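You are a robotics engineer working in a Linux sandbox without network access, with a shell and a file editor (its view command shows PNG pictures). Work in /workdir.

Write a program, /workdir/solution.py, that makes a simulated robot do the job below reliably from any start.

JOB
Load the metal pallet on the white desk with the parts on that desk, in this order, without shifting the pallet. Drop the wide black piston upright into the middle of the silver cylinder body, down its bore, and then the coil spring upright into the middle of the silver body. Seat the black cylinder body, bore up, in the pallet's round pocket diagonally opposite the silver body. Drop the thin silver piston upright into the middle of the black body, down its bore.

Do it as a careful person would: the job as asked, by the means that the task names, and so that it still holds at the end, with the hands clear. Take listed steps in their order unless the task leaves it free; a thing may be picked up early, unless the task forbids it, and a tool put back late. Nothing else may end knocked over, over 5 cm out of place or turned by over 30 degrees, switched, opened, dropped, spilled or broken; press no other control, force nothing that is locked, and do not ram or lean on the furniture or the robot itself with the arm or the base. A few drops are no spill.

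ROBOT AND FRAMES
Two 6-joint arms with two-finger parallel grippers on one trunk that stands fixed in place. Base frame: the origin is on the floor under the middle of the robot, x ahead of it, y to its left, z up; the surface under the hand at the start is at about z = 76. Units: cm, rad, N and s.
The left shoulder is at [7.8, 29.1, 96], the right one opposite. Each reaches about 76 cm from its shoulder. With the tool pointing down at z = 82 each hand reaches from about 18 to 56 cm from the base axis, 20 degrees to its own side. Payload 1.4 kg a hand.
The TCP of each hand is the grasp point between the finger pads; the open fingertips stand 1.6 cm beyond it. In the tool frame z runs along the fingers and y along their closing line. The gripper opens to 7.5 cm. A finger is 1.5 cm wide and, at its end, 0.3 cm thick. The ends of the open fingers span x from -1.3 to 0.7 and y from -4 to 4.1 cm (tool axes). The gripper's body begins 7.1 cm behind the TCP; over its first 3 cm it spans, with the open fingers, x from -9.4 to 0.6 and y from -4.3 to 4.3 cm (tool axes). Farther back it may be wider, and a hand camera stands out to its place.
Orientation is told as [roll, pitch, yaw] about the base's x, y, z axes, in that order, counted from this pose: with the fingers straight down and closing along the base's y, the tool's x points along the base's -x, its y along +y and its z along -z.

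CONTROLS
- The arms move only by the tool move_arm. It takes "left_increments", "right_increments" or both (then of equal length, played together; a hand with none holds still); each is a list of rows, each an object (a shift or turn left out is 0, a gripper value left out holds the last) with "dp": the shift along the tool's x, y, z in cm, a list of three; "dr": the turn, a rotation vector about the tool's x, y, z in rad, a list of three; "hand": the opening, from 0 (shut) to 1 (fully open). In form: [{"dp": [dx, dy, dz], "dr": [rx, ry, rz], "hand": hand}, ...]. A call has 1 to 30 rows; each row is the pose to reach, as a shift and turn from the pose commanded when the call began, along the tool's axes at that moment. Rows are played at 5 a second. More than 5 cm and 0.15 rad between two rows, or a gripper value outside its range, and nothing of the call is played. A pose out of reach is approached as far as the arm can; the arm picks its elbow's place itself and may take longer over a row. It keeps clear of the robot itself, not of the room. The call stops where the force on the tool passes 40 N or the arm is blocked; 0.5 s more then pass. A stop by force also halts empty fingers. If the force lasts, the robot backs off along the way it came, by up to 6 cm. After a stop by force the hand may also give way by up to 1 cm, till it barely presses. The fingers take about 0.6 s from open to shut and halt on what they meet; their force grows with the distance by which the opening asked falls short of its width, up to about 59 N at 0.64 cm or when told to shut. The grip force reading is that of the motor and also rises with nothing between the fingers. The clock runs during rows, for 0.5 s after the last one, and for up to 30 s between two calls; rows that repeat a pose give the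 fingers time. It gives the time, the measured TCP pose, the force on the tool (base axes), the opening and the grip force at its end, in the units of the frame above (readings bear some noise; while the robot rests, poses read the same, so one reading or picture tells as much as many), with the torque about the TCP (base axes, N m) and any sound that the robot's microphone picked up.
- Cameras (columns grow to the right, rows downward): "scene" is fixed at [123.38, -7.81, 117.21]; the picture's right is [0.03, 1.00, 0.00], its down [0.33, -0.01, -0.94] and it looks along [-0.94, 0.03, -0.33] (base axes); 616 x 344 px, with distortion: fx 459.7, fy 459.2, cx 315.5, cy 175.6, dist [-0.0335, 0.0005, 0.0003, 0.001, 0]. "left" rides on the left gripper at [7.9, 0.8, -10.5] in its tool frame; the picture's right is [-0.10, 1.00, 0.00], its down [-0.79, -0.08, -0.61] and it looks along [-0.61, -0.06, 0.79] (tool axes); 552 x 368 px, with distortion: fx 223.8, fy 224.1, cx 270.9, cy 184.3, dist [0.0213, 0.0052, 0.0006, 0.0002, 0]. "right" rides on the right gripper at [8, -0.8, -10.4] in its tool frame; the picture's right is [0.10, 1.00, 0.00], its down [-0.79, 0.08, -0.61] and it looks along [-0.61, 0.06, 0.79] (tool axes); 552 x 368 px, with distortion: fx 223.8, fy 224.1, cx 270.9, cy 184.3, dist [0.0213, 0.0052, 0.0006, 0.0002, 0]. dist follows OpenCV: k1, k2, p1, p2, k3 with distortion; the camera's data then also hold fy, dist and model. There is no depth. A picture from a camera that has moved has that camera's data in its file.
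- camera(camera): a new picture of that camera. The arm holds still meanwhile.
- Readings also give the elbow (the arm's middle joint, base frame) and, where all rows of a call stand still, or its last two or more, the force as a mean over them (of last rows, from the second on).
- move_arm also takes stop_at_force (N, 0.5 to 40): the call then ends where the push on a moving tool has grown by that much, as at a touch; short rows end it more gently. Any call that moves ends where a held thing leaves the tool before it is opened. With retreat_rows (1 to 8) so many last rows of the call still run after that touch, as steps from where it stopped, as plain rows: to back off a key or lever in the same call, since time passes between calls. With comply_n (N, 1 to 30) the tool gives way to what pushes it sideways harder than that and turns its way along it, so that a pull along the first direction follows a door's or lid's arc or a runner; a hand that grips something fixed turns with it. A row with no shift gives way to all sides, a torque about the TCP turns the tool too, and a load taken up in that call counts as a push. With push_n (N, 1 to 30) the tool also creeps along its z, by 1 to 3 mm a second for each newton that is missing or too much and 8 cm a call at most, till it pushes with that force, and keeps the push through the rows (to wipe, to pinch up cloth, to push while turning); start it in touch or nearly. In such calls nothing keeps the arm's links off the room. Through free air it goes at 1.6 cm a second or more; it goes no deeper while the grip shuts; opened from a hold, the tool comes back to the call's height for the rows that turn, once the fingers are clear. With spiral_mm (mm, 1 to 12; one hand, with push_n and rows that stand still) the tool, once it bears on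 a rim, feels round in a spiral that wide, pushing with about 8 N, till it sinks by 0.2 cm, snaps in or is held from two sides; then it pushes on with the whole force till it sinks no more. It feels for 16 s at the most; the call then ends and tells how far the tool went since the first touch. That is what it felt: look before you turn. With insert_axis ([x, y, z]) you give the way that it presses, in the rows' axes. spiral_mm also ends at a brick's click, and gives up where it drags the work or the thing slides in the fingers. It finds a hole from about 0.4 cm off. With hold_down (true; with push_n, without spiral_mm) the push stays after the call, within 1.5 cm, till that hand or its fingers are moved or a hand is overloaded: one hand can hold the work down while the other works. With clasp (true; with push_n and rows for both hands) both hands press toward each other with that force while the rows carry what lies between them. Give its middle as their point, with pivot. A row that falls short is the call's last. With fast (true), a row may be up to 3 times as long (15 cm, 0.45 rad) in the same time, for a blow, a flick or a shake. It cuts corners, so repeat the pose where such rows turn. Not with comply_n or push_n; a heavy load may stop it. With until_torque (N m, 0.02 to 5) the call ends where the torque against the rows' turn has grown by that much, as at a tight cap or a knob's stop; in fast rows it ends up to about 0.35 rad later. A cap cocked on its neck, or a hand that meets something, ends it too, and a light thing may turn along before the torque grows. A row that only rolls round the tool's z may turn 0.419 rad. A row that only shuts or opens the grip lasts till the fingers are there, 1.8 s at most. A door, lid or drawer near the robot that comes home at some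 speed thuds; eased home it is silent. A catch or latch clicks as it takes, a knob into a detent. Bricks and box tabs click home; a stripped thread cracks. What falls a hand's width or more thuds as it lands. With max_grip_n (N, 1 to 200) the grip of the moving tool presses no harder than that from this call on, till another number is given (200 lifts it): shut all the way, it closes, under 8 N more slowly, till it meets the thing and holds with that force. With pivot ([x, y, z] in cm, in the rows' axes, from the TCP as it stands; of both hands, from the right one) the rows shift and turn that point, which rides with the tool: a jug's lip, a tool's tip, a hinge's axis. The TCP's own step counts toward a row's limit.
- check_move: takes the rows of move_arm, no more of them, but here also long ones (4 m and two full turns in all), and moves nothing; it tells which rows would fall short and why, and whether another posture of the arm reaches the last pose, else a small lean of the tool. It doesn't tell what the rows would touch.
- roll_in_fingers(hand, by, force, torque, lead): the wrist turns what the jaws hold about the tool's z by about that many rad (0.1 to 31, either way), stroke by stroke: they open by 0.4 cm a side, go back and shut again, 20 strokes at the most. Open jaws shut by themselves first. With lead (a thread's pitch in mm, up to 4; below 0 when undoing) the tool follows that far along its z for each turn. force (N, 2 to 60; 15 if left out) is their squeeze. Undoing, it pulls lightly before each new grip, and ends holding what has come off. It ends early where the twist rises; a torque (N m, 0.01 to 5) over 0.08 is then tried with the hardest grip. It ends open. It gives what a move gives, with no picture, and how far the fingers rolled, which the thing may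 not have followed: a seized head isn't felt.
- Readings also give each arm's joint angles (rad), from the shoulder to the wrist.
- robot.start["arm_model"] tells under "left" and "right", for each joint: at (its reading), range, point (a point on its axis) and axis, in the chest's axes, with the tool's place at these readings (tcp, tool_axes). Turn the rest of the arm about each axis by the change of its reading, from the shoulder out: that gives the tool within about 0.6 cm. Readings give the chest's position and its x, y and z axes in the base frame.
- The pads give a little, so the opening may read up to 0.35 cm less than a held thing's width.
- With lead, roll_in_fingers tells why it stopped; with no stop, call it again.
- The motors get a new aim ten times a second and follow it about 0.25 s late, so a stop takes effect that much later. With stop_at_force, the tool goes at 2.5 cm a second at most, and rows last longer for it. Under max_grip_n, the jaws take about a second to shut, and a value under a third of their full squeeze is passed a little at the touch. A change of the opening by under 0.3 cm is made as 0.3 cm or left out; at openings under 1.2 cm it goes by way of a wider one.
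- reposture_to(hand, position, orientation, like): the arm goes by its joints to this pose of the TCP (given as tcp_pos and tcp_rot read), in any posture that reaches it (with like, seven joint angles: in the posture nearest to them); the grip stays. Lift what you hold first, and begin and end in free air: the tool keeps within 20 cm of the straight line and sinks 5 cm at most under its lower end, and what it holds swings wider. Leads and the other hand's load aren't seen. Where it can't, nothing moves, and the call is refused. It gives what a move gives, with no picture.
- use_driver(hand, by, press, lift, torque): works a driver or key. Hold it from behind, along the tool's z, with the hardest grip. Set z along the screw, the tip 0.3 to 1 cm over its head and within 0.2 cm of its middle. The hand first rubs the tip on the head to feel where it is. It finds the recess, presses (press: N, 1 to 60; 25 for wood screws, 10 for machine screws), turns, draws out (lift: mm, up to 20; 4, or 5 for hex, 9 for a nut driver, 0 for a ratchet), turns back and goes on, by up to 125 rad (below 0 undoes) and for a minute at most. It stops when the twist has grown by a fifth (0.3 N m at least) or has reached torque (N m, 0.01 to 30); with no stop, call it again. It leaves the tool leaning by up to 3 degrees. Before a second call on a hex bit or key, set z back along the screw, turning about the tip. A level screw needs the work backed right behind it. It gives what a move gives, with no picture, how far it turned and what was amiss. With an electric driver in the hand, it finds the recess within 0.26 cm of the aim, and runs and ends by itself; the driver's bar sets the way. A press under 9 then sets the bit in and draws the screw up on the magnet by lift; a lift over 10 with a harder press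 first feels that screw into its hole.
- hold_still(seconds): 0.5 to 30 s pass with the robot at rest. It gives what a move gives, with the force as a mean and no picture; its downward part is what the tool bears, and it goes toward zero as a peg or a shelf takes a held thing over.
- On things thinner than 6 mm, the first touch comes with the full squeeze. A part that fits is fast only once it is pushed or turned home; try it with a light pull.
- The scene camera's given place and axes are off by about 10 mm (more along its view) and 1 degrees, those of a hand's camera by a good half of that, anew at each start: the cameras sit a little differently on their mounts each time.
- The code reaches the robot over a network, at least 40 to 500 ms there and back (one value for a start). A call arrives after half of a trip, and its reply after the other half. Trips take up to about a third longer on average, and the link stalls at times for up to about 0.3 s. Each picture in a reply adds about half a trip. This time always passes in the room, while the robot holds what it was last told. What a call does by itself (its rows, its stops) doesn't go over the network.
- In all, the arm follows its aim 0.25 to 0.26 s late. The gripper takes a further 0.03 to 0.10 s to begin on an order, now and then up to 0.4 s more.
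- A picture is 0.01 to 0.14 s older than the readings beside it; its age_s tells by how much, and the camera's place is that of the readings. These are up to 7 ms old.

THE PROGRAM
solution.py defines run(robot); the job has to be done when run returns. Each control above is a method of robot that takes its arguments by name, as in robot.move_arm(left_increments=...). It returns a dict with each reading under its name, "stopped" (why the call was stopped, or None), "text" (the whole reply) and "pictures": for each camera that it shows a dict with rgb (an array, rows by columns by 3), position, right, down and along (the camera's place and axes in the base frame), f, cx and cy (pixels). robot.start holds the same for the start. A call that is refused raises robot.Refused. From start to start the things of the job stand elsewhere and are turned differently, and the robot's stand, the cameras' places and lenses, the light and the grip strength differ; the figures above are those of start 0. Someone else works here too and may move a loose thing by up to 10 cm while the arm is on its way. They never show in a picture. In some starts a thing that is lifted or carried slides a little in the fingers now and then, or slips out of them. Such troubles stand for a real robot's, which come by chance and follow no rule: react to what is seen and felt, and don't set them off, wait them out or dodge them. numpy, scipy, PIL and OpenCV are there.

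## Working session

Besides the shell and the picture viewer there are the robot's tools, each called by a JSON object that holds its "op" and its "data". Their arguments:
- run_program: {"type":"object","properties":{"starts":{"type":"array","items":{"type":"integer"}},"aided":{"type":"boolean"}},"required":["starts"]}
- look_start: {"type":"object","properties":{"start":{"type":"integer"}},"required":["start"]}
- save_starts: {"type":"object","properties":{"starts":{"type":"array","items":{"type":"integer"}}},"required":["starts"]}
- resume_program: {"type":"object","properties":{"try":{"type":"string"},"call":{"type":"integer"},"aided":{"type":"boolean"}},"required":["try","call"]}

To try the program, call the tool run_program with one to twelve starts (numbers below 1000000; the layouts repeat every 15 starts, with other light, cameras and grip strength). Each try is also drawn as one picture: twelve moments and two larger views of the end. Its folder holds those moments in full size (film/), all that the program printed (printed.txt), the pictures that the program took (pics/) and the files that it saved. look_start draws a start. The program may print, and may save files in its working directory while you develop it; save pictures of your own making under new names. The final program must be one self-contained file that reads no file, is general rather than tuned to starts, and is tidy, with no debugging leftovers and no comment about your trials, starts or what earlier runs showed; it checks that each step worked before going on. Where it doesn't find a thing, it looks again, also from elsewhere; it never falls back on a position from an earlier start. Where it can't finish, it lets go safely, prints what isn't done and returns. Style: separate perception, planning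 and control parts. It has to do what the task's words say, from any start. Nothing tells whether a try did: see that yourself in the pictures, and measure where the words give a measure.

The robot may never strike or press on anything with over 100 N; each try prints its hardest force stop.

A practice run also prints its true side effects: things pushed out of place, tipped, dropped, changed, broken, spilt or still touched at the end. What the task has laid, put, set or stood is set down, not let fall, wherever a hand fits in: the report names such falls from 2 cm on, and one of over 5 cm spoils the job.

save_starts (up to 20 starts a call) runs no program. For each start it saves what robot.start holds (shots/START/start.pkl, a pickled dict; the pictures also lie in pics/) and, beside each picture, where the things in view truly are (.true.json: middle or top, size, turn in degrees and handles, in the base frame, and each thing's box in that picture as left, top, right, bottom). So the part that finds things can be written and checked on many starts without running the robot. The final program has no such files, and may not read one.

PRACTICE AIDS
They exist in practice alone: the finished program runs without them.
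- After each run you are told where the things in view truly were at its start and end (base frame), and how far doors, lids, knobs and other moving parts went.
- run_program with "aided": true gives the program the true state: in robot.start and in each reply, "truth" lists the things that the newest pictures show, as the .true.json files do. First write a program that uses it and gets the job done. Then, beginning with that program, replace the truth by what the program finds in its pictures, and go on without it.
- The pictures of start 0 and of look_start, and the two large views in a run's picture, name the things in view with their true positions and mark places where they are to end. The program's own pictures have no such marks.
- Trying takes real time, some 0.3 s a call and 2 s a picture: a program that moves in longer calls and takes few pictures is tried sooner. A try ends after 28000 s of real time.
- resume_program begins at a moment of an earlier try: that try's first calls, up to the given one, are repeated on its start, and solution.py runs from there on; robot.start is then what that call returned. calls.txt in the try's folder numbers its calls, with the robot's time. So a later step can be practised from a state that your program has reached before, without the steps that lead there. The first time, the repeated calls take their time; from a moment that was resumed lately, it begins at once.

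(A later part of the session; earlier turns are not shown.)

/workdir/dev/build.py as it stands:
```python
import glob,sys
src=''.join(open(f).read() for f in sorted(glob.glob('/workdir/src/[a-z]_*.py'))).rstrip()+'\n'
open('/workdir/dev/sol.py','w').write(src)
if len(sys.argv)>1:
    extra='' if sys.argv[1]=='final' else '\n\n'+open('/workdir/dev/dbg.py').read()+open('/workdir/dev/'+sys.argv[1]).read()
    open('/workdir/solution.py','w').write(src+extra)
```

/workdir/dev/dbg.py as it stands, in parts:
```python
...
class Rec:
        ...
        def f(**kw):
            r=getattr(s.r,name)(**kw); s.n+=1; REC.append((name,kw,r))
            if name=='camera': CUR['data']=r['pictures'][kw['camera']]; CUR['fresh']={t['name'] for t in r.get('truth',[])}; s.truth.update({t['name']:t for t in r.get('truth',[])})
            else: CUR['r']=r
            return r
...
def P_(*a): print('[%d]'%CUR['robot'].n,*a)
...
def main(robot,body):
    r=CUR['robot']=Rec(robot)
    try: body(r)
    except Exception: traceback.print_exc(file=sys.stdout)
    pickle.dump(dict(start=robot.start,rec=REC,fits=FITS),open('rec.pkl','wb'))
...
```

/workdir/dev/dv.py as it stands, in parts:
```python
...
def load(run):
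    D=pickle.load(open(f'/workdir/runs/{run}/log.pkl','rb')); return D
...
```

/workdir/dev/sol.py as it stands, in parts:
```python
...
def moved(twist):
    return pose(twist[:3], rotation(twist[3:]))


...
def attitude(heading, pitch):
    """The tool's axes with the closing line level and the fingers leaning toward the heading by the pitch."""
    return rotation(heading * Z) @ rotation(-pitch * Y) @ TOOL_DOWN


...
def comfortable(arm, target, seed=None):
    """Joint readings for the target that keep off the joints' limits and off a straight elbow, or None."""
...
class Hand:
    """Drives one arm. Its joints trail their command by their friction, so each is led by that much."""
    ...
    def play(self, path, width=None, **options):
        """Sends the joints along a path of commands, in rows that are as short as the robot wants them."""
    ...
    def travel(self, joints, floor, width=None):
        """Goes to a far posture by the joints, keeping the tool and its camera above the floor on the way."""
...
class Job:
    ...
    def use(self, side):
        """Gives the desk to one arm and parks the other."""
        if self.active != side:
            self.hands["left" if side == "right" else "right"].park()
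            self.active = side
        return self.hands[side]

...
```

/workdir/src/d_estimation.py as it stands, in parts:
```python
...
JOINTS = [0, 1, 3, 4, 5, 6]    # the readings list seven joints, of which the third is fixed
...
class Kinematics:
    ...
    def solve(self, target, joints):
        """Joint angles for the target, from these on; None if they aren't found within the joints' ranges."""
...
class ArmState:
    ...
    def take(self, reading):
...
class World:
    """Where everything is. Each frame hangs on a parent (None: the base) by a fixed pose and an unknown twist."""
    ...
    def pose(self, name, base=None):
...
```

```bash
cd /workdir; cat runs/009_start6/log.txt | cut -c1-220; ls runs/009_start6 runs/009_start6/film; cat dev/mont.py
```

```text
[1]    go n 4 miss [ 0.52  0.91 -2.35]
[2]    go n 9 miss [-1.13  0.16 -1.64]
[4]    go n 5 miss [-0.28  0.58  1.06]
[6]    go n 11 miss [-0.02 -1.81  1.18]
[7]    go n 11 miss [-0.57 -1.4   0.03]
[9]    go n 8 miss [-0.93  0.77 -0.46]
[11]    go n 13 miss [-0.82  0.8  -1.37]
[13]    go n 7 miss [ 1.28 -0.77 -0.42]
[14] ===== wide black piston
[14] {'cost': 0.97, 'side': 'right', 'pitch': 0.91, 'pick_heading': 0.41, 'place_heading': 0.12, 'tilt': 0.13} 8.4s
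[15]    go n 16 miss [ 0.73 -0.58  4.63]
[16] r wide black  q 0.91 sup 64 inn [ 1.1  1.8 -1.3 -0.7 -5.6 -0.8] err [-0.43  1.41  0.46] tilt 0/0
[17]    go n 3 miss [-1.35  1.23 -1.09]
[18] r wide black  q 0.92 sup 63 inn [ 1.3  0.8 -0.2  1.6 -1.4 -0.7] err [0.05 1.8  0.46] tilt 0/0
[19]    go n 1 miss [ 2.13 -0.38  1.01]
[20]    go n 1 miss [-0.49 -0.02 -0.25]
[21]    go n 5 miss [ 0.03 -0.09  0.6 ]
[22] r wide black  q 0.66 sup 61 inn [ 1.2  0.3  0.6  2.3  0.7 -0.1] err [-0.32  1.89  0.48] tilt 0/0
[23]    go n 1 miss [ 1.88 -0.14  2.31]
[24]    go n 1 miss [-1.38  0.18 -1.03]
[25]    go n 1 miss [-0.98  0.19 -0.89]
[26] width 0 -> 0.63 50.8
[27] r wide black  q 0.96 sup 35 inn [  0.9   0.8   0.4  -1.2 -26.8  -0.2] held [1.66 0.02 2.18] ax [-0.77  0.   -0.63] sd [0.67 0.34 0.27 8.53 8.93] err [ 0.67  1.61 -0.23] tilt 0/1
[28]    go n 4 miss [ 3.37 -0.1   2.79] foot [-128.89  190.13  -36.22] F [0.2, -0.3, -2.3]
[29] r wide black  q 0.97 sup 27 inn [ 0.3  0.1 -0.   1.9 -3.2 -0.1] held [1.66 0.02 2.18] ax [-0.77  0.   -0.64] sd [0.59 0.3  0.25 6.5  7.53] err [1.03 2.21 0.15] tilt 0/2
[30]    go n 20 miss [ 0.05 -1.05  0.72] foot [-1.05  1.01 26.17] F [-5.0, -0.6, 0.2]
[31] r wide black  q 0.96 sup 43 inn [ 0.5  0.2 -0.1 -2.  -4.2 -0.1] held [1.65 0.01 2.2 ] ax [-0.77  0.   -0.64] sd [0.54 0.28 0.25 5.5  6.51] err [ 2.69  0.65 -0.36] tilt 9/7
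[32]    go n 4 miss [-0.92  1.55  0.42] foot [-2.49  1.43  7.43] F [-1.5, -0.9, 1.2]
[33] r wide black  q 0.95 sup 28 inn [ 0.4  0.1 -0.1 -2.5 -4.5 -0.1] held [1.64 0.01 2.22] ax [-0.77  0.01 -0.64] sd [0.5  0.26 0.24 4.91 5.9 ] err [ 3.08  1.23 -0.8 ] tilt 9/7
[34]    go n 1 miss [-0.23 -1.33  0.61] foot [-1.71 -1.06  5.11] F [-1.5, 0.7, 2.0]
[35]    go n 1 miss [-1.2  -0.13 -2.2 ] foot [-2.91 -0.46  2.21] F [-5.2, -0.7, 1.1]
[36]    go n 1 miss [0.99 0.48 1.5 ] foot [-0.54  0.47  5.97] F [-7.0, -0.5, -0.5]
[37]    go n 1 miss [-0.62 -0.12 -1.72] foot [-2.14  0.39  2.78] F [5.2, 0.1, -0.5]
[38]    go n 1 miss [ 0.43 -0.82  0.89] foot [-1.07 -0.86  0.88] F [-13.4, -1.5, 0.2]
[39]    go n 1 miss [0.51 1.25 1.47] foot [-0.44  0.42 -1.05] F [-7.0, 0.0, 0.8]
[40]    go n 1 miss [ 0.16 -0.5   3.37] foot [ 0.2  -0.19 -1.63] F [-6.6, -0.8, 0.8]
[41]    go n 2 miss [ 0.85 -0.4   5.18] foot [ 1.36 -0.21 -1.81] F [-2.3, -0.1, 2.0]
[42]    go n 2 miss [ 1.22 -0.18  2.09] foot [ 2.13 -0.23 -6.87] F [-0.1, -0.4, 2.8]
[43] r wide black  q 0.00 sup 0 inn [0. 0. 0. 0. 0. 0.] held [1.64 0.01 2.22] ax [-0.77  0.01 -0.64] sd [0.5  0.26 0.24 4.91 5.9 ] err [ 3.19  0.91 -0.64] tilt 8/7
[44] width 1.8 -> 1.82 0.0
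[45]    go n 5 miss [-0.23 -0.04 -2.68]
[47]    go n 6 miss [ 1.6  -0.55  4.11]
[48] ===== coil spring
[48] {'cost': 0.67, 'side': 'right', 'pitch': 0.8, 'pick_heading': 0.46, 'place_heading': 0.12, 'tilt': 0.0} 2.7s
[49]    go n 13 miss [0.69 0.57 0.98]
[50] r coil spring q 0.06 sup 49 inn [-18.4 -15.6  -0.   -0.4  -0.3   0.4] err [-95.  13.  -0.] tilt 0/0
[51]    go n 3 miss [-2.43 -0.05 -1.67]
[52] r coil spring q 0.06 sup 48 inn [-18.4  -0.9  -0.   -0.1  -0.3   0.1] err [-95.  13.  -0.] tilt 0/0
[53]    go n 1 miss [-0.88  0.06 -1.58]
[54]    go n 5 miss [-0.2   0.43 -0.11]
[55] r pallet q 0.54 sup 85 inn [-0.   0.4  0.9 -2.5  3.6 -0.8]
[55] r coil spring q 0.12 sup 38 inn [-32.8  -4.4  -0.3  -0.5  -0.9   0.2] err [-95.  13.  -0.] tilt 0/0
[56] width 0 -> 0.0 13.2
[57] r pallet q 0.53 sup 92 inn [ 0.   0.1  0.1 -1.1  1.8 -0.1]
[57] r coil spring q 0.03 sup 26 inn [-0.8  2.2  0.   7.2  1.7 -0. ] held [ 0.93 -0.07  2.1 ] ax [-0.72 -0.   -0.7 ] sd [ 5.04  5.11  0.41 30.25 15.58] err [-95.  13.  -0.] tilt 0/0
[58]    go n 4 miss [ 3.75 -0.51  3.21] foot [-89.23 213.11 -36.09] F [3.3, 2.3, -2.7]
[59] r coil spring q 0.00 sup 0 inn [25.  -2.  -0.3 31.   1.2 -0.4] held [ 0.94 -0.07  2.1 ] ax [-0.72 -0.   -0.7 ] sd [ 5.04  5.11  0.41 30.25 15.58] err [-91.74  14.8   23.15] tilt 0/0
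[60]    go n 20 miss [-0.26 -1.51 -0.26] foot [-0.21 -0.76 24.77] F [-3.1, 0.9, -0.5]
[61] r coil spring q 0.53 sup 24 inn [  5.7   7.9   0.1 -12.6  -6.2  -0.2] held [0.32 0.38 2.71] ax [-0.72  0.01 -0.7 ] sd [ 1.21  0.73  0.39 18.65 14.13] err [  94.97 -126.65   83.99] tilt 0/0
[62]    go n 4 miss [-1.03 -0.16 -3.5 ] foot [-1.16 -0.08  3.35] F [6.2, 0.5, -2.4]
[63] r coil spring q 0.00 sup 0 inn [0. 0. 0. 0. 0. 0.] held [0.33 0.38 2.71] ax [-0.72  0.01 -0.7 ] sd [ 1.21  0.73  0.39 18.65 14.13] err [  85.69 -132.55   61.91] tilt 0/1
[64]    go n 1 miss [-0.73  0.07 -0.3 ] foot [-0.84 -0.23  4.17] F [-5.1, 0.7, -0.2]
[65]    go n 1 miss [ 3.63 -0.83  6.28] foot [ 3.93 -0.71  6.75] F [-2.6, -0.1, 0.9]
[66]    go n 3 miss [1.52 0.31 1.18] foot [ 1.28 -0.82 -1.07] F [5.2, 0.6, 0.1]
[67]    go n 1 miss [ 1.8  -0.75  3.72] foot [ 1.89  0.24 -1.12] F [4.5, 1.1, -0.6]
[68]    go n 2 miss [ 0.74 -0.38  2.37] foot [ 0.71 -0.03 -4.55] F [5.2, 0.2, -0.1]
[69] r coil spring q 0.00 sup 0 inn [0. 0. 0. 0. 0. 0.] held [0.33 0.38 2.7 ] ax [-0.72  0.01 -0.7 ] sd [ 1.21  0.73  0.39 18.65 14.13] err [  87.46 -132.18   54.27] tilt 0/1
[70] width 2.5 -> 2.48 0.1
[71]    go n 5 miss [ 1.14  0.25 -1.45]
[73]    go n 9 miss [-0.54 -0.18 -2.37]
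[74] ===== black cylinder body
[74] {'cost': 2.26, 'side': 'right', 'pitch': 0.94, 'pick_heading': 0.42, 'place_heading': 0.3, 'tilt': 0.02} 6.4s
[75]    go n 11 miss [-0.   -0.42  3.59]
[76] r black cylin q 0.79 sup 119 inn [ 0.7  0.6 -0.3  0.8 -1.8  0.5] err [ 0.25  0.56 -0.06] tilt 0/0
[77]    go n 3 miss [0.11 0.38 3.88]
[78] r black cylin q 0.77 sup 110 inn [ 0.3  0.4  0.1  2.2 -0.2 -0.1] err [ 0.45  0.53 -0.05] tilt 0/0
[79]    go n 6 miss [1.09 0.39 2.49]
[80] r black cylin q 0.77 sup 55 inn [ 0.1 -0.2  0.2 -2.4  0.9  0.1] err [0.41 0.4  0.02] tilt 0/0
[81]    go n 1 miss [ 1.86 -0.68  0.64]
[82]    go n 1 miss [-0.99 -0.09 -2.36]
[83]    go n 1 miss [-0.14  1.13 -1.32]
[84]    go n 1 miss [ 0.42 -1.13 -0.42]
[85]    go n 1 miss [-1.23  0.31 -2.02]
[86] width 0 -> 3.92 24.3
[87] r black cylin q 0.83 sup 39 inn [-0.3  0.9  0.5  9.6 -6.4 -0. ] held [1.17 0.03 2.14] ax [-0.8  -0.01 -0.6 ] sd [0.54 0.29 0.26 6.29 8.15] err [ 0.31  0.21 -0.69] tilt 0/0
[88]    go n 4 miss [-0.88 -0.36 -1.51] foot [-52.67  83.14 -21.76] F [-0.5, -0.2, -2.3]
[89] r pallet q 0.59 sup 44 inn [ 0.2  0.2  0.1 -1.3  0.8 -0.7]
[89] r black cylin q 0.69 sup 40 inn [-0.1 -0.1  0.2  6.  -8.2  0.1] held [1.16 0.03 2.12] ax [-0.8  -0.01 -0.6 ] sd [0.51 0.26 0.25 5.17 7.08] err [ 0.46 -0.1   0.01] tilt 0/0
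[90]    go n 11 miss [0.37 0.59 4.2 ] foot [-0.88  3.85 37.1 ] F [-6.6, -2.0, 0.3]
[91] r black cylin q 0.84 sup 40 inn [-0.  -0.   0.1  3.2 -8.9  0.1] held [1.16 0.03 2.12] ax [-0.79 -0.01 -0.61] sd [0.49 0.25 0.24 4.57 6.36] err [ 0.36  0.39 -0.38] tilt 1/1
[92]    go n 6 miss [-1.1   1.55 -1.6 ] foot [-2.69  1.84  5.4 ] F [5.9, 0.6, 0.4]
[93] r black cylin q 0.37 sup 39 inn [ 0.1 -0.  -0.1 -3.8  2.   0. ] held [1.16 0.03 2.12] ax [-0.79 -0.01 -0.61] sd [0.48 0.25 0.24 4.58 6.36] err [ 0.2   0.1  -0.44] tilt 2/2
[94]    go n 1 miss [-0.13 -0.6   0.87] foot [-1.62 -0.46  5.39] F [-8.7, -1.7, 0.3]
[95]    go n 1 miss [0.48 0.09 0.79] foot [-0.96 -0.17  5.33] F [-7.4, -2.3, 0.7]
[96]    go n 2 miss [0.78 0.14 2.43] foot [-0.65 -0.18  2.55] F [-0.1, 0.9, 1.6]
[97]    go n 2 miss [ 0.54 -0.29  3.05] foot [-0.3  -0.15  0.62] F [0.5, 0.8, 1.8]
[98]    go n 2 miss [ 0.19 -0.61  2.22] foot [ 0.22 -0.14 -2.77] F [-4.6, -0.4, 1.2]
[99]    go n 1 miss [-0.32  0.24  1.34] foot [ 0.07 -0.12 -5.68] F [-6.2, -1.6, 1.8]
[100] r black cylin q 0.73 sup 15 inn [-1.2 -0.1  5.4 17.7  8.9  0.2] held [0.78 0.07 1.72] ax [-0.8  -0.03 -0.61] sd [ 2.02  0.32  0.39  8.74 17.41] err [-0.26 -0.54  5.54] tilt 2/2
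[101] width 5.0 -> 5.04 0.1
[102]    go n 6 miss [1.73 0.31 0.33]
[103] r black cylin q 0.69 sup 87 inn [-0.5 -0.2 -0.   2.3 -2.3 -0.3] err [ 0.72 -0.29 -0.97] tilt 0/0
[104]    go n 6 miss [-1.57 -0.3  -2.79]
[105] r black cylin q 0.81 sup 91 inn [-0.1 -0.1 -0.  -1.  -0.4 -0. ] err [ 0.78 -0.28 -0.98] tilt 0/0
[105] ===== thin silver piston
[105] {'cost': 3.26, 'side': 'right', 'pitch': 0.94, 'pick_heading': 0.58, 'place_heading': 0.3, 'tilt': 0.04} 5.4s
[106]    go n 10 miss [ 0.82 -0.24 -0.18]
[107] r thin silver q 0.39 sup 66 inn [ 0.3 -0.4  0.1  1.4  0.6 -0. ] err [ 0.33 -0.44  0.5 ] tilt 0/0
[108]    go n 3 miss [ 0.58 -1.03  2.06]
[109] r pallet q 0.41 sup 15 inn [-0.1  0.3  0.9 -0.5  1.4 -0.6]
[109] r thin silver q 0.29 sup 60 inn [0.2 0.3 0.2 0.  0.4 0.1] err [ 0.33 -0.44  0.5 ] tilt 0/0
[110]    go n 6 miss [1.12 0.69 1.89]
[111] r thin silver q 0.43 sup 46 inn [-0.4  0.1  0.3  1.7  1.3 -0.2] err [ 0.12 -0.48  0.54] tilt 0/0
[112]    go n 1 miss [ 0.33 -0.17 -0.57]
[113] width 0 -> 0.63 53.1
[114] r pallet q 0.55 sup 12 inn [-0.2  0.9 -0.   0.1 -0.3 -1.5]
[114] r thin silver q 0.32 sup 38 inn [  0.4  -3.7  -0.3 118.9   9.9  -0.1] held [ 1.67 -0.11  2.09] ax [-0.81 -0.01 -0.59] sd [ 0.6   1.07  0.33 30.28 15.57] err [ 0.13 -2.43 -0.45] tilt 0/0
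[115]    go n 4 miss [0.43 0.31 0.09] foot [-20.11 188.56 -35.58] F [2.4, -0.4, -2.8]
[116] r pallet q 0.47 sup 15 inn [ 0.3 -0.8 -0.4  0.  -1.1  1.5]
[116] r thin silver q 0.38 sup 23 inn [  1.4   0.1  -0.3 -65.8  18.3  -0.1] held [ 1.66 -0.18  2.14] ax [-0.83  0.03 -0.55] sd [ 0.55  0.45  0.23 14.5  11.99] err [ 0.93 -0.72  0.66] tilt 0/3
[117]    go n 17 miss [0.7  1.47 1.64] foot [-0.28  4.99 26.4 ] F [-4.4, -1.5, 1.5]
[118] r thin silver q 0.56 sup 37 inn [ 0.   0.2  0.1 26.9 -4.8  0. ] held [ 1.65 -0.17  2.15] ax [-0.83  0.02 -0.56] sd [0.55 0.42 0.21 8.78 8.71] err [-405.54  -33.01   22.16] tilt 0/2
[119]    go n 4 miss [-0.65  0.87  0.66] foot [-2.14  0.94  7.67] F [0.0, 0.8, 2.0]
[120] r thin silver q 0.53 sup 37 inn [-0.1  0.1  0.   9.8 -8.8 -0.1] held [ 1.65 -0.16  2.14] ax [-0.82  0.02 -0.57] sd [0.54 0.41 0.21 7.22 7.59] err [-406.13  -37.75    3.45] tilt 0/2
[121]    go n 1 miss [-0.95  0.05 -1.55] foot [-2.62  0.28  2.85] F [-8.1, -1.9, 0.6]
[122]    go n 1 miss [ 0.74 -0.35  1.45] foot [-0.68 -0.12  5.96] F [-8.3, -1.8, 0.1]
[123]    go n 2 miss [-0.05 -0.6   0.16] foot [-1.59 -0.72  0.17] F [-0.2, 0.0, 1.4]
[124]    go n 1 miss [0.23 0.85 2.47] foot [-0.63  0.75 -0.04] F [-6.1, -0.8, 0.2]
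[125]    go n 2 miss [ 2.59 -0.18  6.27] foot [2.86 0.03 1.39] F [-0.8, 0.0, 1.2]
[126]    go n 2 miss [3.41 0.1  6.96] foot [ 4.05 -0.15  0.18] F [6.6, 2.4, -0.2]
[127]    go n 2 miss [ 4.97 -0.55  9.14] foot [ 6.26 -0.21  0.51] F [12.4, 4.4, -1.5]
[128]    go n 3 miss [ 5.75  0.19 10.42] foot [ 6.9  -0.45 -0.02] F [7.1, 2.5, 0.5]
[129]    go n 3 miss [ 6.11 -1.61 12.16] foot [ 7.36 -0.77 -0.15] F [7.5, 2.5, 1.4]
[130] r thin silver q 0.75 sup 32 inn [-2.9  0.2  0.5 21.1 -0.2  0. ] held [1.75 0.01 1.92] ax [-0.82 -0.   -0.58] sd [ 0.68  0.45  0.22  8.9  12.6 ] err [-400.79  -36.62   -4.3 ] tilt 0/7
[131] width 1.8 -> 1.82 0.1
[132]    go n 6 miss [ 0.13 -0.85 -3.16]
[133] r black cylin q 0.55 sup 87 inn [ 0.  -0.3  0.  -0.9 -1.1 -0.4] err [-0.12 -0.19 -0.96] tilt 0/0
[134]    go n 11 miss [ 0.65 -0.07  8.71]
[135] r black cylin q 0.69 sup 91 inn [-0.1 -0.3  0.1 -0.9 -0.7 -0.8] err [ 0.06 -0.13 -0.99] tilt 0/0
[136]    go n 11 miss [-0.24  1.29  1.05]
runs/009_start6:
calls.txt
film
film.png
log.txt
pics
printed.txt
rec.pkl
solution.py

runs/009_start6/film:
00_0s.png
01_15s.png
02_41s.png
03_55s.png
04_75s.png
05_90s.png
06_107s.png
07_120s.png
08_149s.png
09_166s.png
10_202s.png
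11_222s.png
import cv2,numpy as np,pickle,sys
def montage(ims,cols,path,labels=None):
    h=max(i.shape[0] for i in ims);w=max(i.shape[1] for i in ims)
    rows=(len(ims)+cols-1)//cols; out=np.zeros((rows*h,cols*w,3),np.uint8)
    for n,im in enumerate(ims):
        im=np.ascontiguousarray(im).copy()
        if im.ndim==2: im=cv2.cvtColor(im,cv2.COLOR_GRAY2RGB)
        cv2.putText(im,str(labels[n] if labels is not None else n),(3,14),0,0.5,(255,0,0),1)
        out[n//cols*h:n//cols*h+im.shape[0],n%cols*w:n%cols*w+im.shape[1]]=im
    cv2.imwrite(path,out[:,:,::-1])
```

View /workdir/start0/pics/000_scene.png

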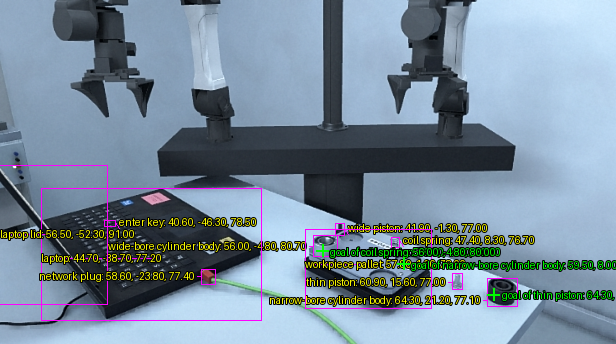

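```bash
cd /workdir/dev; cat > an6.py <<'EOF'
from dv import *
def series(run):
    D=pickle.load(open(f'../runs/{run}/rec.pkl','rb')); W=World(D['start'])
    cmd={s:a.read_pose for s,a in W.arms.items()}; aim={s:a.joints for s,a in W.arms.items()}; out=[]
    for n,(name,kw,r) in enumerate(D['rec']):
        if name!='move_arm': continue
        for s,a in W.arms.items():
            q0=a.joints; a.take(r)
            if s+'_increments' in kw:
                rows=kw[s+'_increments']; row=rows[-1]; cmd[s]=cmd[s]@moved(np.r_[row['dp'],row['dr']]); a0=aim[s]; aim[s]=a.kinematics.solve(cmd[s],a.joints)
                out.append((n+1,s,len(rows),a0,aim[s],q0,a.joints,a.torque,r['t']))
    return out
if __name__=='__main__':
    np.set_printoptions(formatter={'float':lambda v:'%6.1f'%v})
    for n,s,k,a0,a1,q0,q1,tq,t in series(sys.argv[1]):
        if int(sys.argv[2])<=n<=int(sys.argv[3]): print(n,s[0],'%2d'%k,'dcmd',(a1-a0)[1:5]*1e3,'dq',(q1-q0)[1:5]*1e3,'off',(a1-q1)[1:5]*1e3,'tq',tq[1:4])
EOF
python an6.py 009_start6 15 47; python an6.py 009_start6 75 99
```

```text
15 r 17 dcmd [-675.8 1471.0 -1115.3   -0.0] dq [-672.5 1503.9 -1134.0   -1.7] off [ -11.4    6.8   -8.0   -0.6] tq [   7.0    4.3    0.9]
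17 r  4 dcmd [ 151.6   24.0 -143.3    7.2] dq [ 132.0   29.5 -149.7    4.6] off [   8.2    1.3   -1.6    2.0] tq [   7.3    3.7    0.9]
19 r  2 dcmd [   2.5  -24.3   18.1   11.3] dq [   4.7  -17.7    9.7    8.9] off [   6.0   -5.3    6.8    4.5] tq [   7.4    3.7    0.9]
20 r  2 dcmd [ -27.2   18.8    0.5   -7.4] dq [  -2.9    5.9    4.1   -2.7] off [ -18.3    7.6    3.2   -0.2] tq [   7.4    3.7    0.9]
21 r  6 dcmd [ 111.1   13.4 -109.7   -0.0] dq [  82.7    9.4  -90.1    1.8] off [  10.2   11.5  -16.3   -2.1] tq [   7.6    3.3    0.9]
23 r  2 dcmd [   3.6  -23.9    0.4    0.8] dq [   2.1   -7.3   -3.9    0.1] off [  11.6   -5.1  -12.0   -1.4] tq [   7.6    3.4    0.9]
24 r  2 dcmd [   1.3   16.9   16.1    0.6] dq [   3.2    6.5    0.4    0.5] off [   9.8    5.3    3.7   -1.2] tq [   7.6    3.3    0.9]
25 r  2 dcmd [  -0.4  -18.2    1.4    0.1] dq [   0.4   -1.6    1.2    0.1] off [   8.9  -11.2    3.9   -1.3] tq [   7.6    3.3    0.9]
26 r  3 dcmd [  -0.0   -0.0    0.1   -0.0] dq [  -1.0  -11.2    9.3   -2.8] off [   9.9   -0.0   -5.3    1.6] tq [   7.6    3.4    0.9]
28 r  5 dcmd [ -95.8  -15.8   84.1    0.0] dq [ -70.3  -14.6   75.8   -1.1] off [ -15.6   -1.3    2.9    2.7] tq [   7.5    3.7    0.9]
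30 r 24 dcmd [ 520.7 -1326.4  987.7   -5.9] dq [ 494.3 -1323.5  988.9   -9.1] off [  10.9   -4.3    1.7    5.9] tq [  12.0    5.5    0.8]
32 r  5 dcmd [  11.6   68.3  -72.4    0.0] dq [   7.3   59.5  -62.7    0.1] off [  15.2    4.5   -8.0    5.8] tq [  12.0    5.4    0.8]
34 r  2 dcmd [   2.7    7.0   -9.1    6.6] dq [   0.9   10.4  -13.9   14.7] off [  17.0    1.1   -3.2   -2.2] tq [  12.0    5.4    0.8]
35 r  2 dcmd [  -0.6   -0.3   -0.7  -12.9] dq [   5.8   -3.9    6.4   -7.2] off [  10.7    4.7  -10.3   -7.9] tq [  12.0    5.4    0.8]
36 r  2 dcmd [   7.4  -35.4   28.8   -3.4] dq [   6.3  -25.8   16.7   -5.3] off [  11.7   -4.8    1.7   -6.1] tq [  12.0    5.4    0.8]
37 r  2 dcmd [ -29.4   26.1  -19.0   12.2] dq [  -7.8   28.8  -23.0    1.6] off [  -9.9   -7.6    5.7    4.5] tq [  12.0    5.4    0.8]
38 r  2 dcmd [  30.5   -2.8  -12.2    1.1] dq [   7.8   -7.1   -0.9    6.5] off [  12.8   -3.2   -5.6   -0.9] tq [  12.0    5.4    0.8]
39 r  2 dcmd [   5.7    8.8   -5.2  -10.8] dq [   4.7   -0.9   -4.5   -9.0] off [  13.9    6.4   -6.3   -2.7] tq [  12.0    5.4    0.8]
40 r  2 dcmd [   7.1   -3.1   -4.6    9.0] dq [   1.8    0.0   -4.0    5.2] off [  19.1    3.2   -6.9    1.1] tq [  12.1    5.4    0.8]
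41 r  3 dcmd [   2.3    4.9   -9.4   -0.3] dq [   2.2   -1.3   -4.9   -0.4] off [  19.2    9.4  -11.4    1.3] tq [  12.1    5.4    0.8]
42 r  3 dcmd [   0.3    9.6  -13.9   -0.3] dq [   4.6   14.4  -24.0   -1.0] off [  14.9    4.7   -1.4    2.0] tq [  12.1    5.4    0.8]
44 r  3 dcmd [   0.0   -0.0    0.0    0.0] dq [  -0.2    2.1   -2.0    2.0] off [  15.1    2.6    0.6    0.1] tq [  12.1    5.4    0.8]
45 r  7 dcmd [ -62.3 -112.0  138.1    0.0] dq [ -29.0  -97.4  131.4    1.7] off [ -18.1  -12.1    7.3   -1.6] tq [  12.0    5.5    0.8]
47 r  7 dcmd [-120.8  -96.0  446.5   -2.2] dq [-131.8  -92.0  437.3   -5.8] off [  -7.1  -16.1   16.5    2.0] tq [  11.2    5.2    0.6]
75 r 12 dcmd [  -0.5  583.3 -997.3   -4.7] dq [ -10.3  571.0 -987.1   -6.5] off [  14.2    3.6   -7.2    3.3] tq [  11.2    5.2    0.9]
77 r  4 dcmd [  72.7   21.2  -95.3   -2.4] dq [  68.4   28.1 -101.8    2.7] off [  18.5   -3.3   -0.7   -1.9] tq [  11.3    5.0    1.0]
79 r  7 dcmd [  58.6    0.0  -59.1    0.0] dq [  60.3   -0.1  -57.2   -1.3] off [  16.8   -3.3   -2.6   -0.5] tq [  11.4    4.9    0.9]
81 r  2 dcmd [   3.5  -18.9   20.6   10.3] dq [  10.0  -19.5   17.2    3.4] off [  10.3   -2.7    0.9    6.4] tq [  11.5    4.9    0.9]
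82 r  2 dcmd [ -28.6   22.9  -15.2    0.0] dq [  -2.4   16.9  -11.6    3.1] off [ -16.0    3.3   -2.7    3.3] tq [  11.4    4.8    0.9]
83 r  2 dcmd [  -1.4  -17.4   12.5  -10.3] dq [   0.8   -8.2    9.5   -3.2] off [ -18.3   -5.9    0.3   -3.8] tq [  11.4    4.8    0.9]
84 r  2 dcmd [  -1.9   18.7  -14.4   14.8] dq [  -1.7    5.2  -11.0    9.9] off [ -18.4    7.6   -3.1    1.1] tq [  11.4    4.8    0.9]
85 r  2 dcmd [  -1.0    0.0   13.0  -11.6] dq [  -0.2    1.7    6.6   -1.0] off [ -19.2    5.9    3.3   -9.5] tq [  11.4    4.8    0.9]
86 r  3 dcmd [   0.0   -0.0    0.0    0.0] dq [  -1.0    0.2    3.1   -6.2] off [ -18.2    5.7    0.2   -3.3] tq [  11.4    4.8    0.9]
88 r  5 dcmd [ -44.9  -16.4   52.2    0.0] dq [ -43.4   -2.3   49.7   -0.4] off [ -19.7   -8.3    2.7   -2.9] tq [  11.3    4.9    0.9]
90 r 14 dcmd [ 242.8 -677.1  487.8  -12.4] dq [ 206.4 -669.8  483.1  -16.2] off [  16.7  -15.6    7.4    0.9] tq [  12.8    5.6    0.9]
92 r  7 dcmd [  38.2   46.1  -70.8    2.3] dq [  42.4   31.3  -56.8    4.3] off [  12.5   -0.9   -6.6   -1.0] tq [  12.8    5.5    0.9]
94 r  2 dcmd [  13.5  -39.4   23.4    9.9] dq [  14.2  -31.0   18.5    6.5] off [  11.8   -9.2   -1.7    2.3] tq [  12.9    5.6    0.9]
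95 r  2 dcmd [   2.1   -0.0   -5.9  -13.4] dq [   2.6   -3.7   -0.6   -5.2] off [  11.3   -5.6   -6.9   -5.9] tq [  12.9    5.6    0.9]
96 r  3 dcmd [   0.9   27.1  -22.2   -0.1] dq [  -1.6   18.1  -21.5    2.6] off [  13.8    3.5   -7.6   -8.6] tq [  12.9    5.6    0.9]
97 r  3 dcmd [   2.2   12.1  -18.0    0.0] dq [   1.0    8.0  -11.9   -0.3] off [  15.1    7.6  -13.7   -8.3] tq [  12.9    5.5    0.9]
98 r  3 dcmd [   6.1   -0.0   -9.1    0.0] dq [   8.3   -2.9   -5.4   -0.6] off [  12.9   10.4  -17.4   -7.7] tq [  12.9    5.5    0.9]
99 r  2 dcmd [   6.2   -4.3   -1.9   -0.0] dq [   6.8   -3.8   -0.0    0.6] off [  12.4    9.9  -19.2   -8.3] tq [  12.9    5.5    0.9]
```

```bash
cd /workdir/dev; cat > an7.py <<'EOF'
from an6 import *
np.set_printoptions(formatter={'float':lambda v:'%6.1f'%v})
for run in ['008_start5']+['009_start%d'%i for i in (0,1,2,3,4,6)]:
    S=series(run)
    for side in ('left','right'):
        R=[x for x in S if x[1]==side and x[2]<=8 and x[2]!=3]
        if len(R)<20: continue
        dq=np.array([x[6]-x[5] for x in R])*1e3; off=np.array([x[4]-x[6] for x in R])*1e3; dc=np.array([x[4]-x[3] for x in R])*1e3
        line=''
        for j in range(1,5):
            p=(dq[:,j]>3)&(dc[:,j]>3); m=(dq[:,j]<-3)&(dc[:,j]<-3)
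            line+=' | j%d +%5.1f(%3.1f) %5.1f(%3.1f)'%(j+1,np.median(off[p,j]),off[p,j].std(),np.median(off[m,j]),off[m,j].std())
        print(run,side[0],len(R),line)
EOF
python an7.py
```

```text
008_start5 l 37  | j2 + 14.5(5.1) -17.4(1.7) | j3 +  9.9(3.9)  -6.1(8.7) | j4 +  4.3(5.7)  -6.5(8.5) | j5 +  2.8(2.2)  -0.2(3.7)
008_start5 r 33  | j2 + 12.5(3.5) -11.8(3.9) | j3 +  2.6(2.7)  -9.1(5.8) | j4 +  7.1(6.0)  -5.0(4.9) | j5 +  2.6(2.1)  -6.5(1.2)
009_start0 l 32  | j2 + 12.0(2.7) -19.2(2.7) | j3 +  3.4(5.3)  -7.8(5.0) | j4 +  6.5(6.4)  -3.4(7.1) | j5 +  6.0(1.4)  -5.0(0.7)
009_start0 r 28  | j2 +  9.5(2.9) -15.9(2.9) | j3 +  6.1(4.2)  -1.6(4.6) | j4 +  2.1(3.7)  -6.8(4.8) | j5 +  1.5(3.1)  -3.6(1.7)
009_start1 r 62  | j2 + 14.5(3.5) -16.9(7.8) | j3 +  6.4(7.7)  -8.3(7.7) | j4 +  3.5(7.3)  -5.2(6.9) | j5 +  0.3(2.1)  -6.0(3.1)
009_start2 l 32  | j2 + 13.4(3.3) -13.8(5.5) | j3 +  1.9(7.2)  -7.6(5.3) | j4 +  4.4(6.1)  -4.3(7.9) | j5 +  2.2(4.0)  -3.3(1.8)
009_start2 r 29  | j2 + 11.4(3.6) -14.6(6.3) | j3 +  9.6(6.0)  -8.5(10.3) | j4 +  8.0(6.3)  -7.3(5.2) | j5 +  1.2(3.0)  -5.2(2.8)
009_start3 l 23  | j2 + 13.8(4.3) -18.5(1.5) | j3 +  4.5(11.0)  -7.2(5.5) | j4 +  4.4(4.7)  -6.3(6.4) | j5 +  3.8(1.2)  -2.2(3.2)
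009_start3 r 26  | j2 + 14.1(5.5) -14.3(3.7) | j3 +  5.9(8.9)  -6.9(6.1) | j4 +  5.9(6.5)  -3.8(8.0) | j5 +  1.0(0.9)  -3.7(3.8)
009_start4 l 33  | j2 + 15.3(2.0) -16.4(4.5) | j3 +  1.9(4.6)  -5.8(4.5) | j4 +  3.9(9.9)  -5.2(5.4) | j5 +  6.5(2.2)  -4.3(2.5)
009_start4 r 31  | j2 + 12.3(8.9) -14.0(3.4) | j3 +  2.5(11.4)  -6.2(11.3) | j4 +  6.2(8.8)  -2.5(7.8) | j5 +  4.5(1.7)  -5.5(2.4)
009_start6 r 55  | j2 + 12.1(5.3) -16.4(5.6) | j3 +  5.3(9.7)  -5.6(5.8) | j4 +  2.9(5.0)  -6.2(10.2) | j5 +  2.0(2.3)  -2.7(2.7)
```

```bash
cd /workdir/dev; cat > x2.py <<'EOF'
def body(r):
    job=Job(r); hand=job.use('right'); a=hand.arm
    q=comfortable(a,pose([60,-25,92],attitude(0.1,0.8))); hand.travel(q,87)
    print('q',a.joints)
    np.set_printoptions(formatter={'float':lambda v:'%6.1f'%v})
    base=hand.aim.copy(); q0=a.joints.copy()
    def rep(tag): P_(tag,'cmd',(hand.aim-base)*1e3,'q',(a.joints-q0)*1e3,'off',(hand.aim-a.joints)*1e3,'raw',(np.array(CUR['r']['right_joint angles'])[JOINTS]-q0)*1e3)
    for i in range(3): hand.play([hand.aim]*3); rep('hold')
    for j,st in ((1,4),(2,4),(3,3),(4,3)):
        for d in [1]*8+[-1]*16+[1]*8:
            c=hand.aim.copy(); c[j]+=d*st*1e-3; hand.play([c,c]); rep('j%d'%(j+1))
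    F=Hand.FRICTION
    for k in range(6):
        c=base+np.random.default_rng(k).normal(size=6)*0.03; hand.play([c]); hand.play([base]*2); rep('back')
        hand.play([base+F*s for s in (1.5,-1.3,1.1,-1,.9,-.8,.7,-.6,.4,-.2,0) for _ in range(1)]); rep('degauss')
def run(robot): main(robot,body)
EOF
python build.py x2.py
```

```text
(no output)
```

{"op": "run_program", "data": {"starts": [6], "aided": true}}

```text
start 6: the program ran to its end; ended at 190 s after 151 calls; force stops 0; side effects: none; picture: runs/010_start6/film.png
truly, at the start (base frame, cm): wide piston middle [47.7, -11.9, 77.0], turned 0.0 degrees; wide-bore cylinder body middle [67.6, -23.4, 80.7], turned 135.0 degrees; coil spring middle [49.5, -8.9, 76.7], turned 132.0 degrees; narrow-bore cylinder body middle [62.9, -5.4, 77.1], turned -28.0 degrees; pallet 04 front right pocket top [71.1, -10.6, 79.4], turned 135.0 degrees; thin piston middle [58.8, 3.7, 77.0], turned 60.0 degrees; laptop middle [41.2, -42.3, 77.2], turned -139.0 degrees; network plug middle [55.0, -27.3, 77.4], turned -139.0 degrees; enter key middle [37.1, -49.8, 78.5], slid to -0.0 (shut 0.0, open 0.2); laptop lid middle [52.9, -55.8, 91.0], turned to 112.0 degrees (shut 0.0, open 130.0); workpiece pallet middle [69.4, -17.0, 78.0], turned 135.0 degrees
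truly, at the end (base frame, cm): wide piston middle [47.7, -11.9, 77.0], turned 0.0 degrees; wide-bore cylinder body middle [67.6, -23.4, 80.7], turned 135.0 degrees; coil spring middle [49.5, -8.9, 76.7], turned 132.0 degrees; narrow-bore cylinder body middle [62.9, -5.4, 77.1], turned -28.0 degrees; pallet 04 front right pocket top [71.1, -10.6, 79.4], turned 135.0 degrees; thin piston middle [58.8, 3.7, 77.0], turned 60.0 degrees; network plug middle [55.0, -27.3, 77.4], turned -139.0 degrees; workpiece pallet middle [69.4, -17.0, 78.0], turned 135.0 degrees; network cable middle [72.5, -6.7, 75.0]; laptop middle [41.2, -42.3, 77.2], turned -139.0 degrees; laptop lid middle [52.9, -55.8, 91.0], turned to 112.0 degrees (shut 0.0, open 130.0); charging lead middle [63.9, -54.0, 76.4]; enter key middle [37.1, -49.8, 78.5], slid to -0.0 (shut 0.0, open 0.2); work sheet middle [96.2, -32.2, 76.0], its own corners [[114.2, -29.8, 76.0], [99.9, -14.4, 76.0], [78.1, -34.7, 76.0], [92.5, -50.1, 76.0]], 100% lying open
truly, parts that move: enter key slides from 0 (shut) to 2 (open) mm: -0 at the start, -0 to -0 on the way, -0 at the end; laptop lid turns from 0 (shut) to 130 (open) degrees: 112 at the start, 112 to 112 on the way, 112 at the end
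   8.0    2.3    1.1] raw [  -2.1   11.9   -1.7  -17.0   -1.7   -4.5]
[135] back cmd [   0.0    0.0    0.0    0.0    0.0    0.0] q [  -3.9   12.5   -2.7  -11.8   -6.4   -1.3] off [  -0.1    4.0   -9.0    2.0    4.3   -3.4] raw [  -3.1   11.9   -1.7  -12.0   -5.7   -1.5]
[136] degauss cmd [   0.0    0.0    0.0    0.0    0.0    0.0] q [  -3.5   17.1   -4.2  -11.9   -2.8   -4.4] off [  -0.5   -0.5   -7.5    2.1    0.6   -0.2] raw [  -3.1   16.9   -4.7  -12.0   -1.7   -4.5]
[138] back cmd [   0.0    0.0    0.0    0.0    0.0    0.0] q [  -1.0   24.4   -5.1  -11.3    2.7    3.4] off [  -3.1   -7.9   -6.6    1.5   -4.9   -8.0] raw [  -0.1   23.9   -4.7  -12.0    1.3    2.5]
[139] degauss cmd [   0.0    0.0    0.0    0.0    0.0    0.0] q [  -1.9   16.6    0.6  -18.3    0.5   -6.0] off [  -2.2   -0.1  -12.3    8.5   -2.6    1.3] raw [  -2.1   16.9   -1.7  -17.0    1.3   -4.5]
[141] back cmd [   0.0    0.0    0.0    0.0    0.0    0.0] q [  -2.2   14.7   -3.4  -26.3   -1.0   -0.7] off [  -1.8    1.9   -8.3   16.5   -1.1   -4.0] raw [  -2.1   13.9   -1.7  -28.0    0.3    0.5]
[142] degauss cmd [   0.0    0.0    0.0    0.0    0.0    0.0] q [  -2.6   16.1   -4.7  -12.4    1.9   -3.8] off [  -1.5    0.4   -7.0    2.7   -4.1   -0.9] raw [  -2.1   16.9   -6.7  -12.0    1.3   -2.5]
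[144] back cmd [   0.0    0.0    0.0    0.0    0.0    0.0] q [  -1.3   -0.2    1.7  -16.5   -3.0   -6.0] off [  -2.8   16.7  -13.4    6.7    0.9    1.4] raw [  -2.1   -0.1    0.3  -17.0   -3.7   -6.5]
[145] degauss cmd [   0.0    0.0    0.0    0.0    0.0    0.0] q [  -3.3   14.7    0.7  -16.4   -1.7   -4.3] off [  -0.7    1.8  -12.5    6.7   -0.5   -0.4] raw [  -3.1   15.9   -1.7  -15.0   -1.7   -4.5]
[147] back cmd [   0.0    0.0    0.0    0.0    0.0    0.0] q [ -10.7   15.6    2.4   -6.9   -9.4   -3.3] off [   6.7    1.0  -14.1   -2.9    7.2   -1.3] raw [ -10.1   15.9    4.3   -8.0  -10.7   -2.5]
[148] degauss cmd [   0.0    0.0    0.0    0.0    0.0    0.0] q [  -6.6   18.4   -6.9  -11.5   -4.9   -4.5] off [   2.6   -1.9   -4.8    1.7    2.7   -0.2] raw [  -5.1   18.9   -8.7  -10.0   -3.7   -2.5]
[150] back cmd [   0.0    0.0    0.0    0.0    0.0    0.0] q [  -8.1    2.1  -16.8  -11.4    3.2   -3.8] off [   4.1   14.4    5.0    1.7   -5.3   -0.8] raw [  -9.1    2.9  -18.7  -12.0    3.3   -2.5]
[151] degauss cmd [   0.0    0.0    0.0    0.0    0.0    0.0] q [  -3.9   20.4   -6.1  -11.3   -2.5   -6.1] off [  -0.2   -3.9   -5.6    1.6    0.3    1.4] raw [  -3.1   20.9   -4.7  -12.0   -1.7   -4.5]
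```

```bash
cd /workdir; head -132 runs/010_start6/printed.txt | python3 -c "
import sys,re
for l in sys.stdin:
    m=re.match(r'\[(\d+)\] (\w+) cmd \[(.*?)\] q \[(.*?)\] off \[(.*?)\] raw \[(.*?)\]',l)
    if not m: print(l.strip()); continue
    c,q,raw=[[float(x) for x in m.group(i).split()] for i in (3,4,6)]
    j=int(m.group(2)[1])-1 if m.group(2)!='hold' else 1
    print(m.group(2),'%5.0f'%c[j],'|',' '.join('%5.1f'%x for x in q[1:5]))
" | pr -3 -t -w 130"" 
```

```text
q [ 0.09  0.53	1.53  0.26  1.57 -0.01]	   j3	 28 |	6.1  22.3 -13.3	  1.2	      j4   -15 |  11.3	-3.5 -20.8   1.2
hold	 0 |   0.4  -0.6   0.2	-0.0	   j3	 24 |	5.2  24.6 -15.8	  0.5	      j4   -18 |  11.7	-4.1 -20.6  -0.7
hold	 0 |   0.3  -0.9   0.6	-0.0	   j3	 20 |	6.0  22.8 -15.8	  0.2	      j4   -21 |  10.5	-1.4 -26.1   0.3
hold	 0 |   0.6  -1.4   0.8	-0.2	   j3	 16 |	9.4  14.2 -12.5	  0.4	      j4   -24 |  10.9	-2.0 -25.9   0.3
j2     4 |   6.6  -1.8	-5.8  -0.2	   j3	 12 |	8.9  13.2 -13.1	 -0.1	      j4   -21 |  10.1	-0.8 -28.3  -0.1
j2     8 |  12.9  -4.6	-9.2   1.2	   j3	  8 |	7.8  14.6 -22.4	 -0.3	      j4   -18 |  10.1	-0.8 -28.3  -0.1
j2    12 |  14.4  -4.5 -10.9   1.3	   j3	  4 |	8.1  13.3 -21.4	  0.3	      j4   -15 |  11.2	-2.7 -28.5   0.6
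j2    16 |  19.8  -4.6 -11.3   2.4	   j3	  0 |	9.2  -1.3 -14.0	  2.1	      j4   -12 |  10.8	-0.1 -32.8  -0.1
j2    20 |  21.7  -5.8	-9.9   0.1	   j3	 -4 |	8.4  -3.3 -13.1	  0.5	      j4    -9 |  10.5	-0.6 -24.9   0.8
j2    24 |  31.8  -9.8	-5.0   3.0	   j3	 -8 |	9.1  -5.7 -12.4	  1.3	      j4    -6 |  10.6	-0.4 -25.3   0.8
j2    28 |  32.6  -9.4	-8.2  -0.5	   j3	-12 |	9.7  -8.3 -16.4	 -0.4	      j4    -3 |  11.1	-1.4 -21.8  -0.7
j2    32 |  35.0  -8.2 -11.7  -0.6	   j3	-16 |  10.4 -17.0 -11.4	 -1.0	      j4     0 |  11.0	-1.6 -21.4  -0.7
j2    28 |  34.8  -8.4 -11.4   0.2	   j3	-20 |  10.0 -18.5 -16.5	  2.6	      j5     3 |  11.0	-1.6 -21.4  -0.7
j2    24 |  35.0  -9.3	-7.8   1.0	   j3	-24 |  10.0 -18.6 -16.4	  2.0	      j5     6 |  11.7	-2.5 -17.2   4.8
j2    20 |  34.3  -8.2 -10.1  -0.7	   j3	-28 |	9.3 -23.6 -14.8	  1.6	      j5     9 |  11.2	-2.6 -16.6   3.3
j2    16 |  33.5  -9.1 -12.4   1.7	   j3	-32 |	8.9 -29.1 -15.8	  1.8	      j5    12 |  11.2	-2.6 -16.6   3.3
j2    12 |  33.5  -9.0 -12.5   1.3	   j3	-28 |	8.8 -29.0 -15.8	  3.2	      j5    15 |  10.3	-2.0 -16.4  13.5
j2     8 |  33.4  -9.3 -12.1   1.3	   j3	-24 |  10.5 -28.4 -16.1	 -0.8	      j5    18 |   9.9	-1.4 -16.7  13.5
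j2     4 |  33.1  -9.1	-9.1   1.5	   j3	-20 |  10.6 -28.2 -16.4	 -0.6	      j5    21 |  11.2	-2.2 -17.2  12.6
j2     0 |  31.9  -9.2	-9.7   1.8	   j3	-16 |  10.1 -18.2 -20.9	  0.1	      j5    24 |  10.8	-0.6 -18.4  22.8
j2    -4 |  29.8  -8.4	-8.5   2.0	   j3	-12 |  10.2 -12.8 -22.5	  0.8	      j5    21 |  11.1	-0.7 -18.6  19.6
j2    -8 |  25.1 -10.8	-6.4   1.0	   j3	 -8 |	9.7 -10.7 -22.0	  0.9	      j5    18 |  10.9	-0.3 -18.7  20.2
j2   -12 |  18.3  -8.8	-7.5   0.9	   j3	 -4 |  10.2  -9.1 -14.1	 -0.3	      j5    15 |  10.7	 0.4 -19.2  20.7
j2   -16 |  16.8  -8.3 -11.5   0.6	   j3	  0 |	9.8  -8.5 -14.3	 -0.4	      j5    12 |  10.9	-1.8 -17.2   7.8
j2   -20 |  11.8  -7.5 -15.3   0.2	   j4	  3 |  10.1  -3.4 -16.7	  0.7	      j5     9 |  10.8	-1.1 -17.7   7.4
j2   -24 |   8.6  -9.5 -14.1   1.6	   j4	  6 |	9.8  -3.3 -16.4	  0.5	      j5     6 |  11.2	-1.8 -17.5   7.6
j2   -28 |   4.4  -8.2 -13.1   0.6	   j4	  9 |  10.6  -1.7 -16.9	  0.5	      j5     3 |  11.2	-1.0 -18.3   8.6
j2   -32 |   1.3  -8.9	-9.5   2.9	   j4	 12 |  10.4  -1.5  -5.9	  1.1	      j5     0 |  11.0	-1.1 -17.8  -4.8
j2   -28 |   1.5  -8.7	-9.8   3.1	   j4	 15 |  10.4  -1.5  -5.9	  0.9	      j5    -3 |  11.1	-0.9 -18.2  -4.8
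j2   -24 |   1.8  -8.8	-8.0   2.8	   j4	 18 |	9.5   0.5  -8.0	 -0.4	      j5    -6 |  10.0	 0.3 -18.4  -3.4
j2   -20 |   0.8  -6.7 -11.0   2.5	   j4	 21 |	9.6   0.6  -8.3	 -0.0	      j5    -9 |  10.1	 0.6 -18.7  -3.4
j2   -16 |   1.9  -6.0 -12.9   0.5	   j4	 24 |	9.8  -0.9   4.1	  1.5	      j5   -12 |   9.9	 0.9 -18.8  -6.2
j2   -12 |   2.2  -6.6 -12.7   0.4	   j4	 21 |	9.7  -0.4  -0.3	  1.3	      j5   -15 |  11.0	 0.1 -18.9 -15.5
j2    -8 |   2.3  -4.9 -15.5   0.5	   j4	 18 |	9.7  -0.4  -0.3	  1.1	      j5   -18 |  10.8	 0.4 -19.0 -16.4
j2    -4 |   3.7  -5.6 -13.1   2.0	   j4	 15 |  10.2  -1.5   0.3	  0.1	      j5   -21 |  10.8	 0.3 -19.0 -16.1
j2     0 |   3.6  -4.6 -16.0   0.5	   j4	 12 |  10.2  -1.9   0.7	  0.6	      j5   -24 |  10.2	 1.8 -19.7 -24.6
j3     4 |   3.3  -3.1 -12.2  -0.2	   j4	  9 |	8.4   0.7  -8.1	  2.1	      j5   -21 |  10.3	 1.5 -19.5 -25.9
j3     8 |   3.8  -2.6 -13.2   0.7	   j4	  6 |	9.2   0.1  -7.3	  0.2	      j5   -18 |  10.3	 1.5 -19.5 -25.9
j3    12 |   3.4  -1.6 -13.8   0.2	   j4	  3 |	9.3  -0.1  -7.2	  0.7	      j5   -15 |  10.9	 0.4 -18.2 -12.4
j3    16 |   3.5  13.3 -17.7  -0.7	   j4	  0 |  10.5  -1.5 -13.0	  0.5	      j5   -12 |  10.5	 1.0 -18.4 -12.4
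j3    20 |   3.3  17.6 -16.8  -0.3	   j4	 -3 |  10.8  -2.0 -12.8	  0.2	      j5    -9 |  12.0	-2.2 -16.8 -11.5
j3    24 |   5.0  16.1 -13.2   1.4	   j4	 -6 |	9.4  -1.1 -18.3	  0.4	      j5    -6 |  11.9	-2.0 -16.8 -12.2
j3    28 |   6.2  19.5 -12.7   1.4	   j4	 -9 |	9.9  -1.4 -18.4	  0.5	      j5    -3 |  10.6	 1.3 -18.9  -4.5
j3    32 |   6.0  22.0 -13.0   1.4	   j4	-12 |  10.3  -2.1 -18.2	  0.7	      j5     0 |  11.9	-1.1 -17.8  -4.5
```

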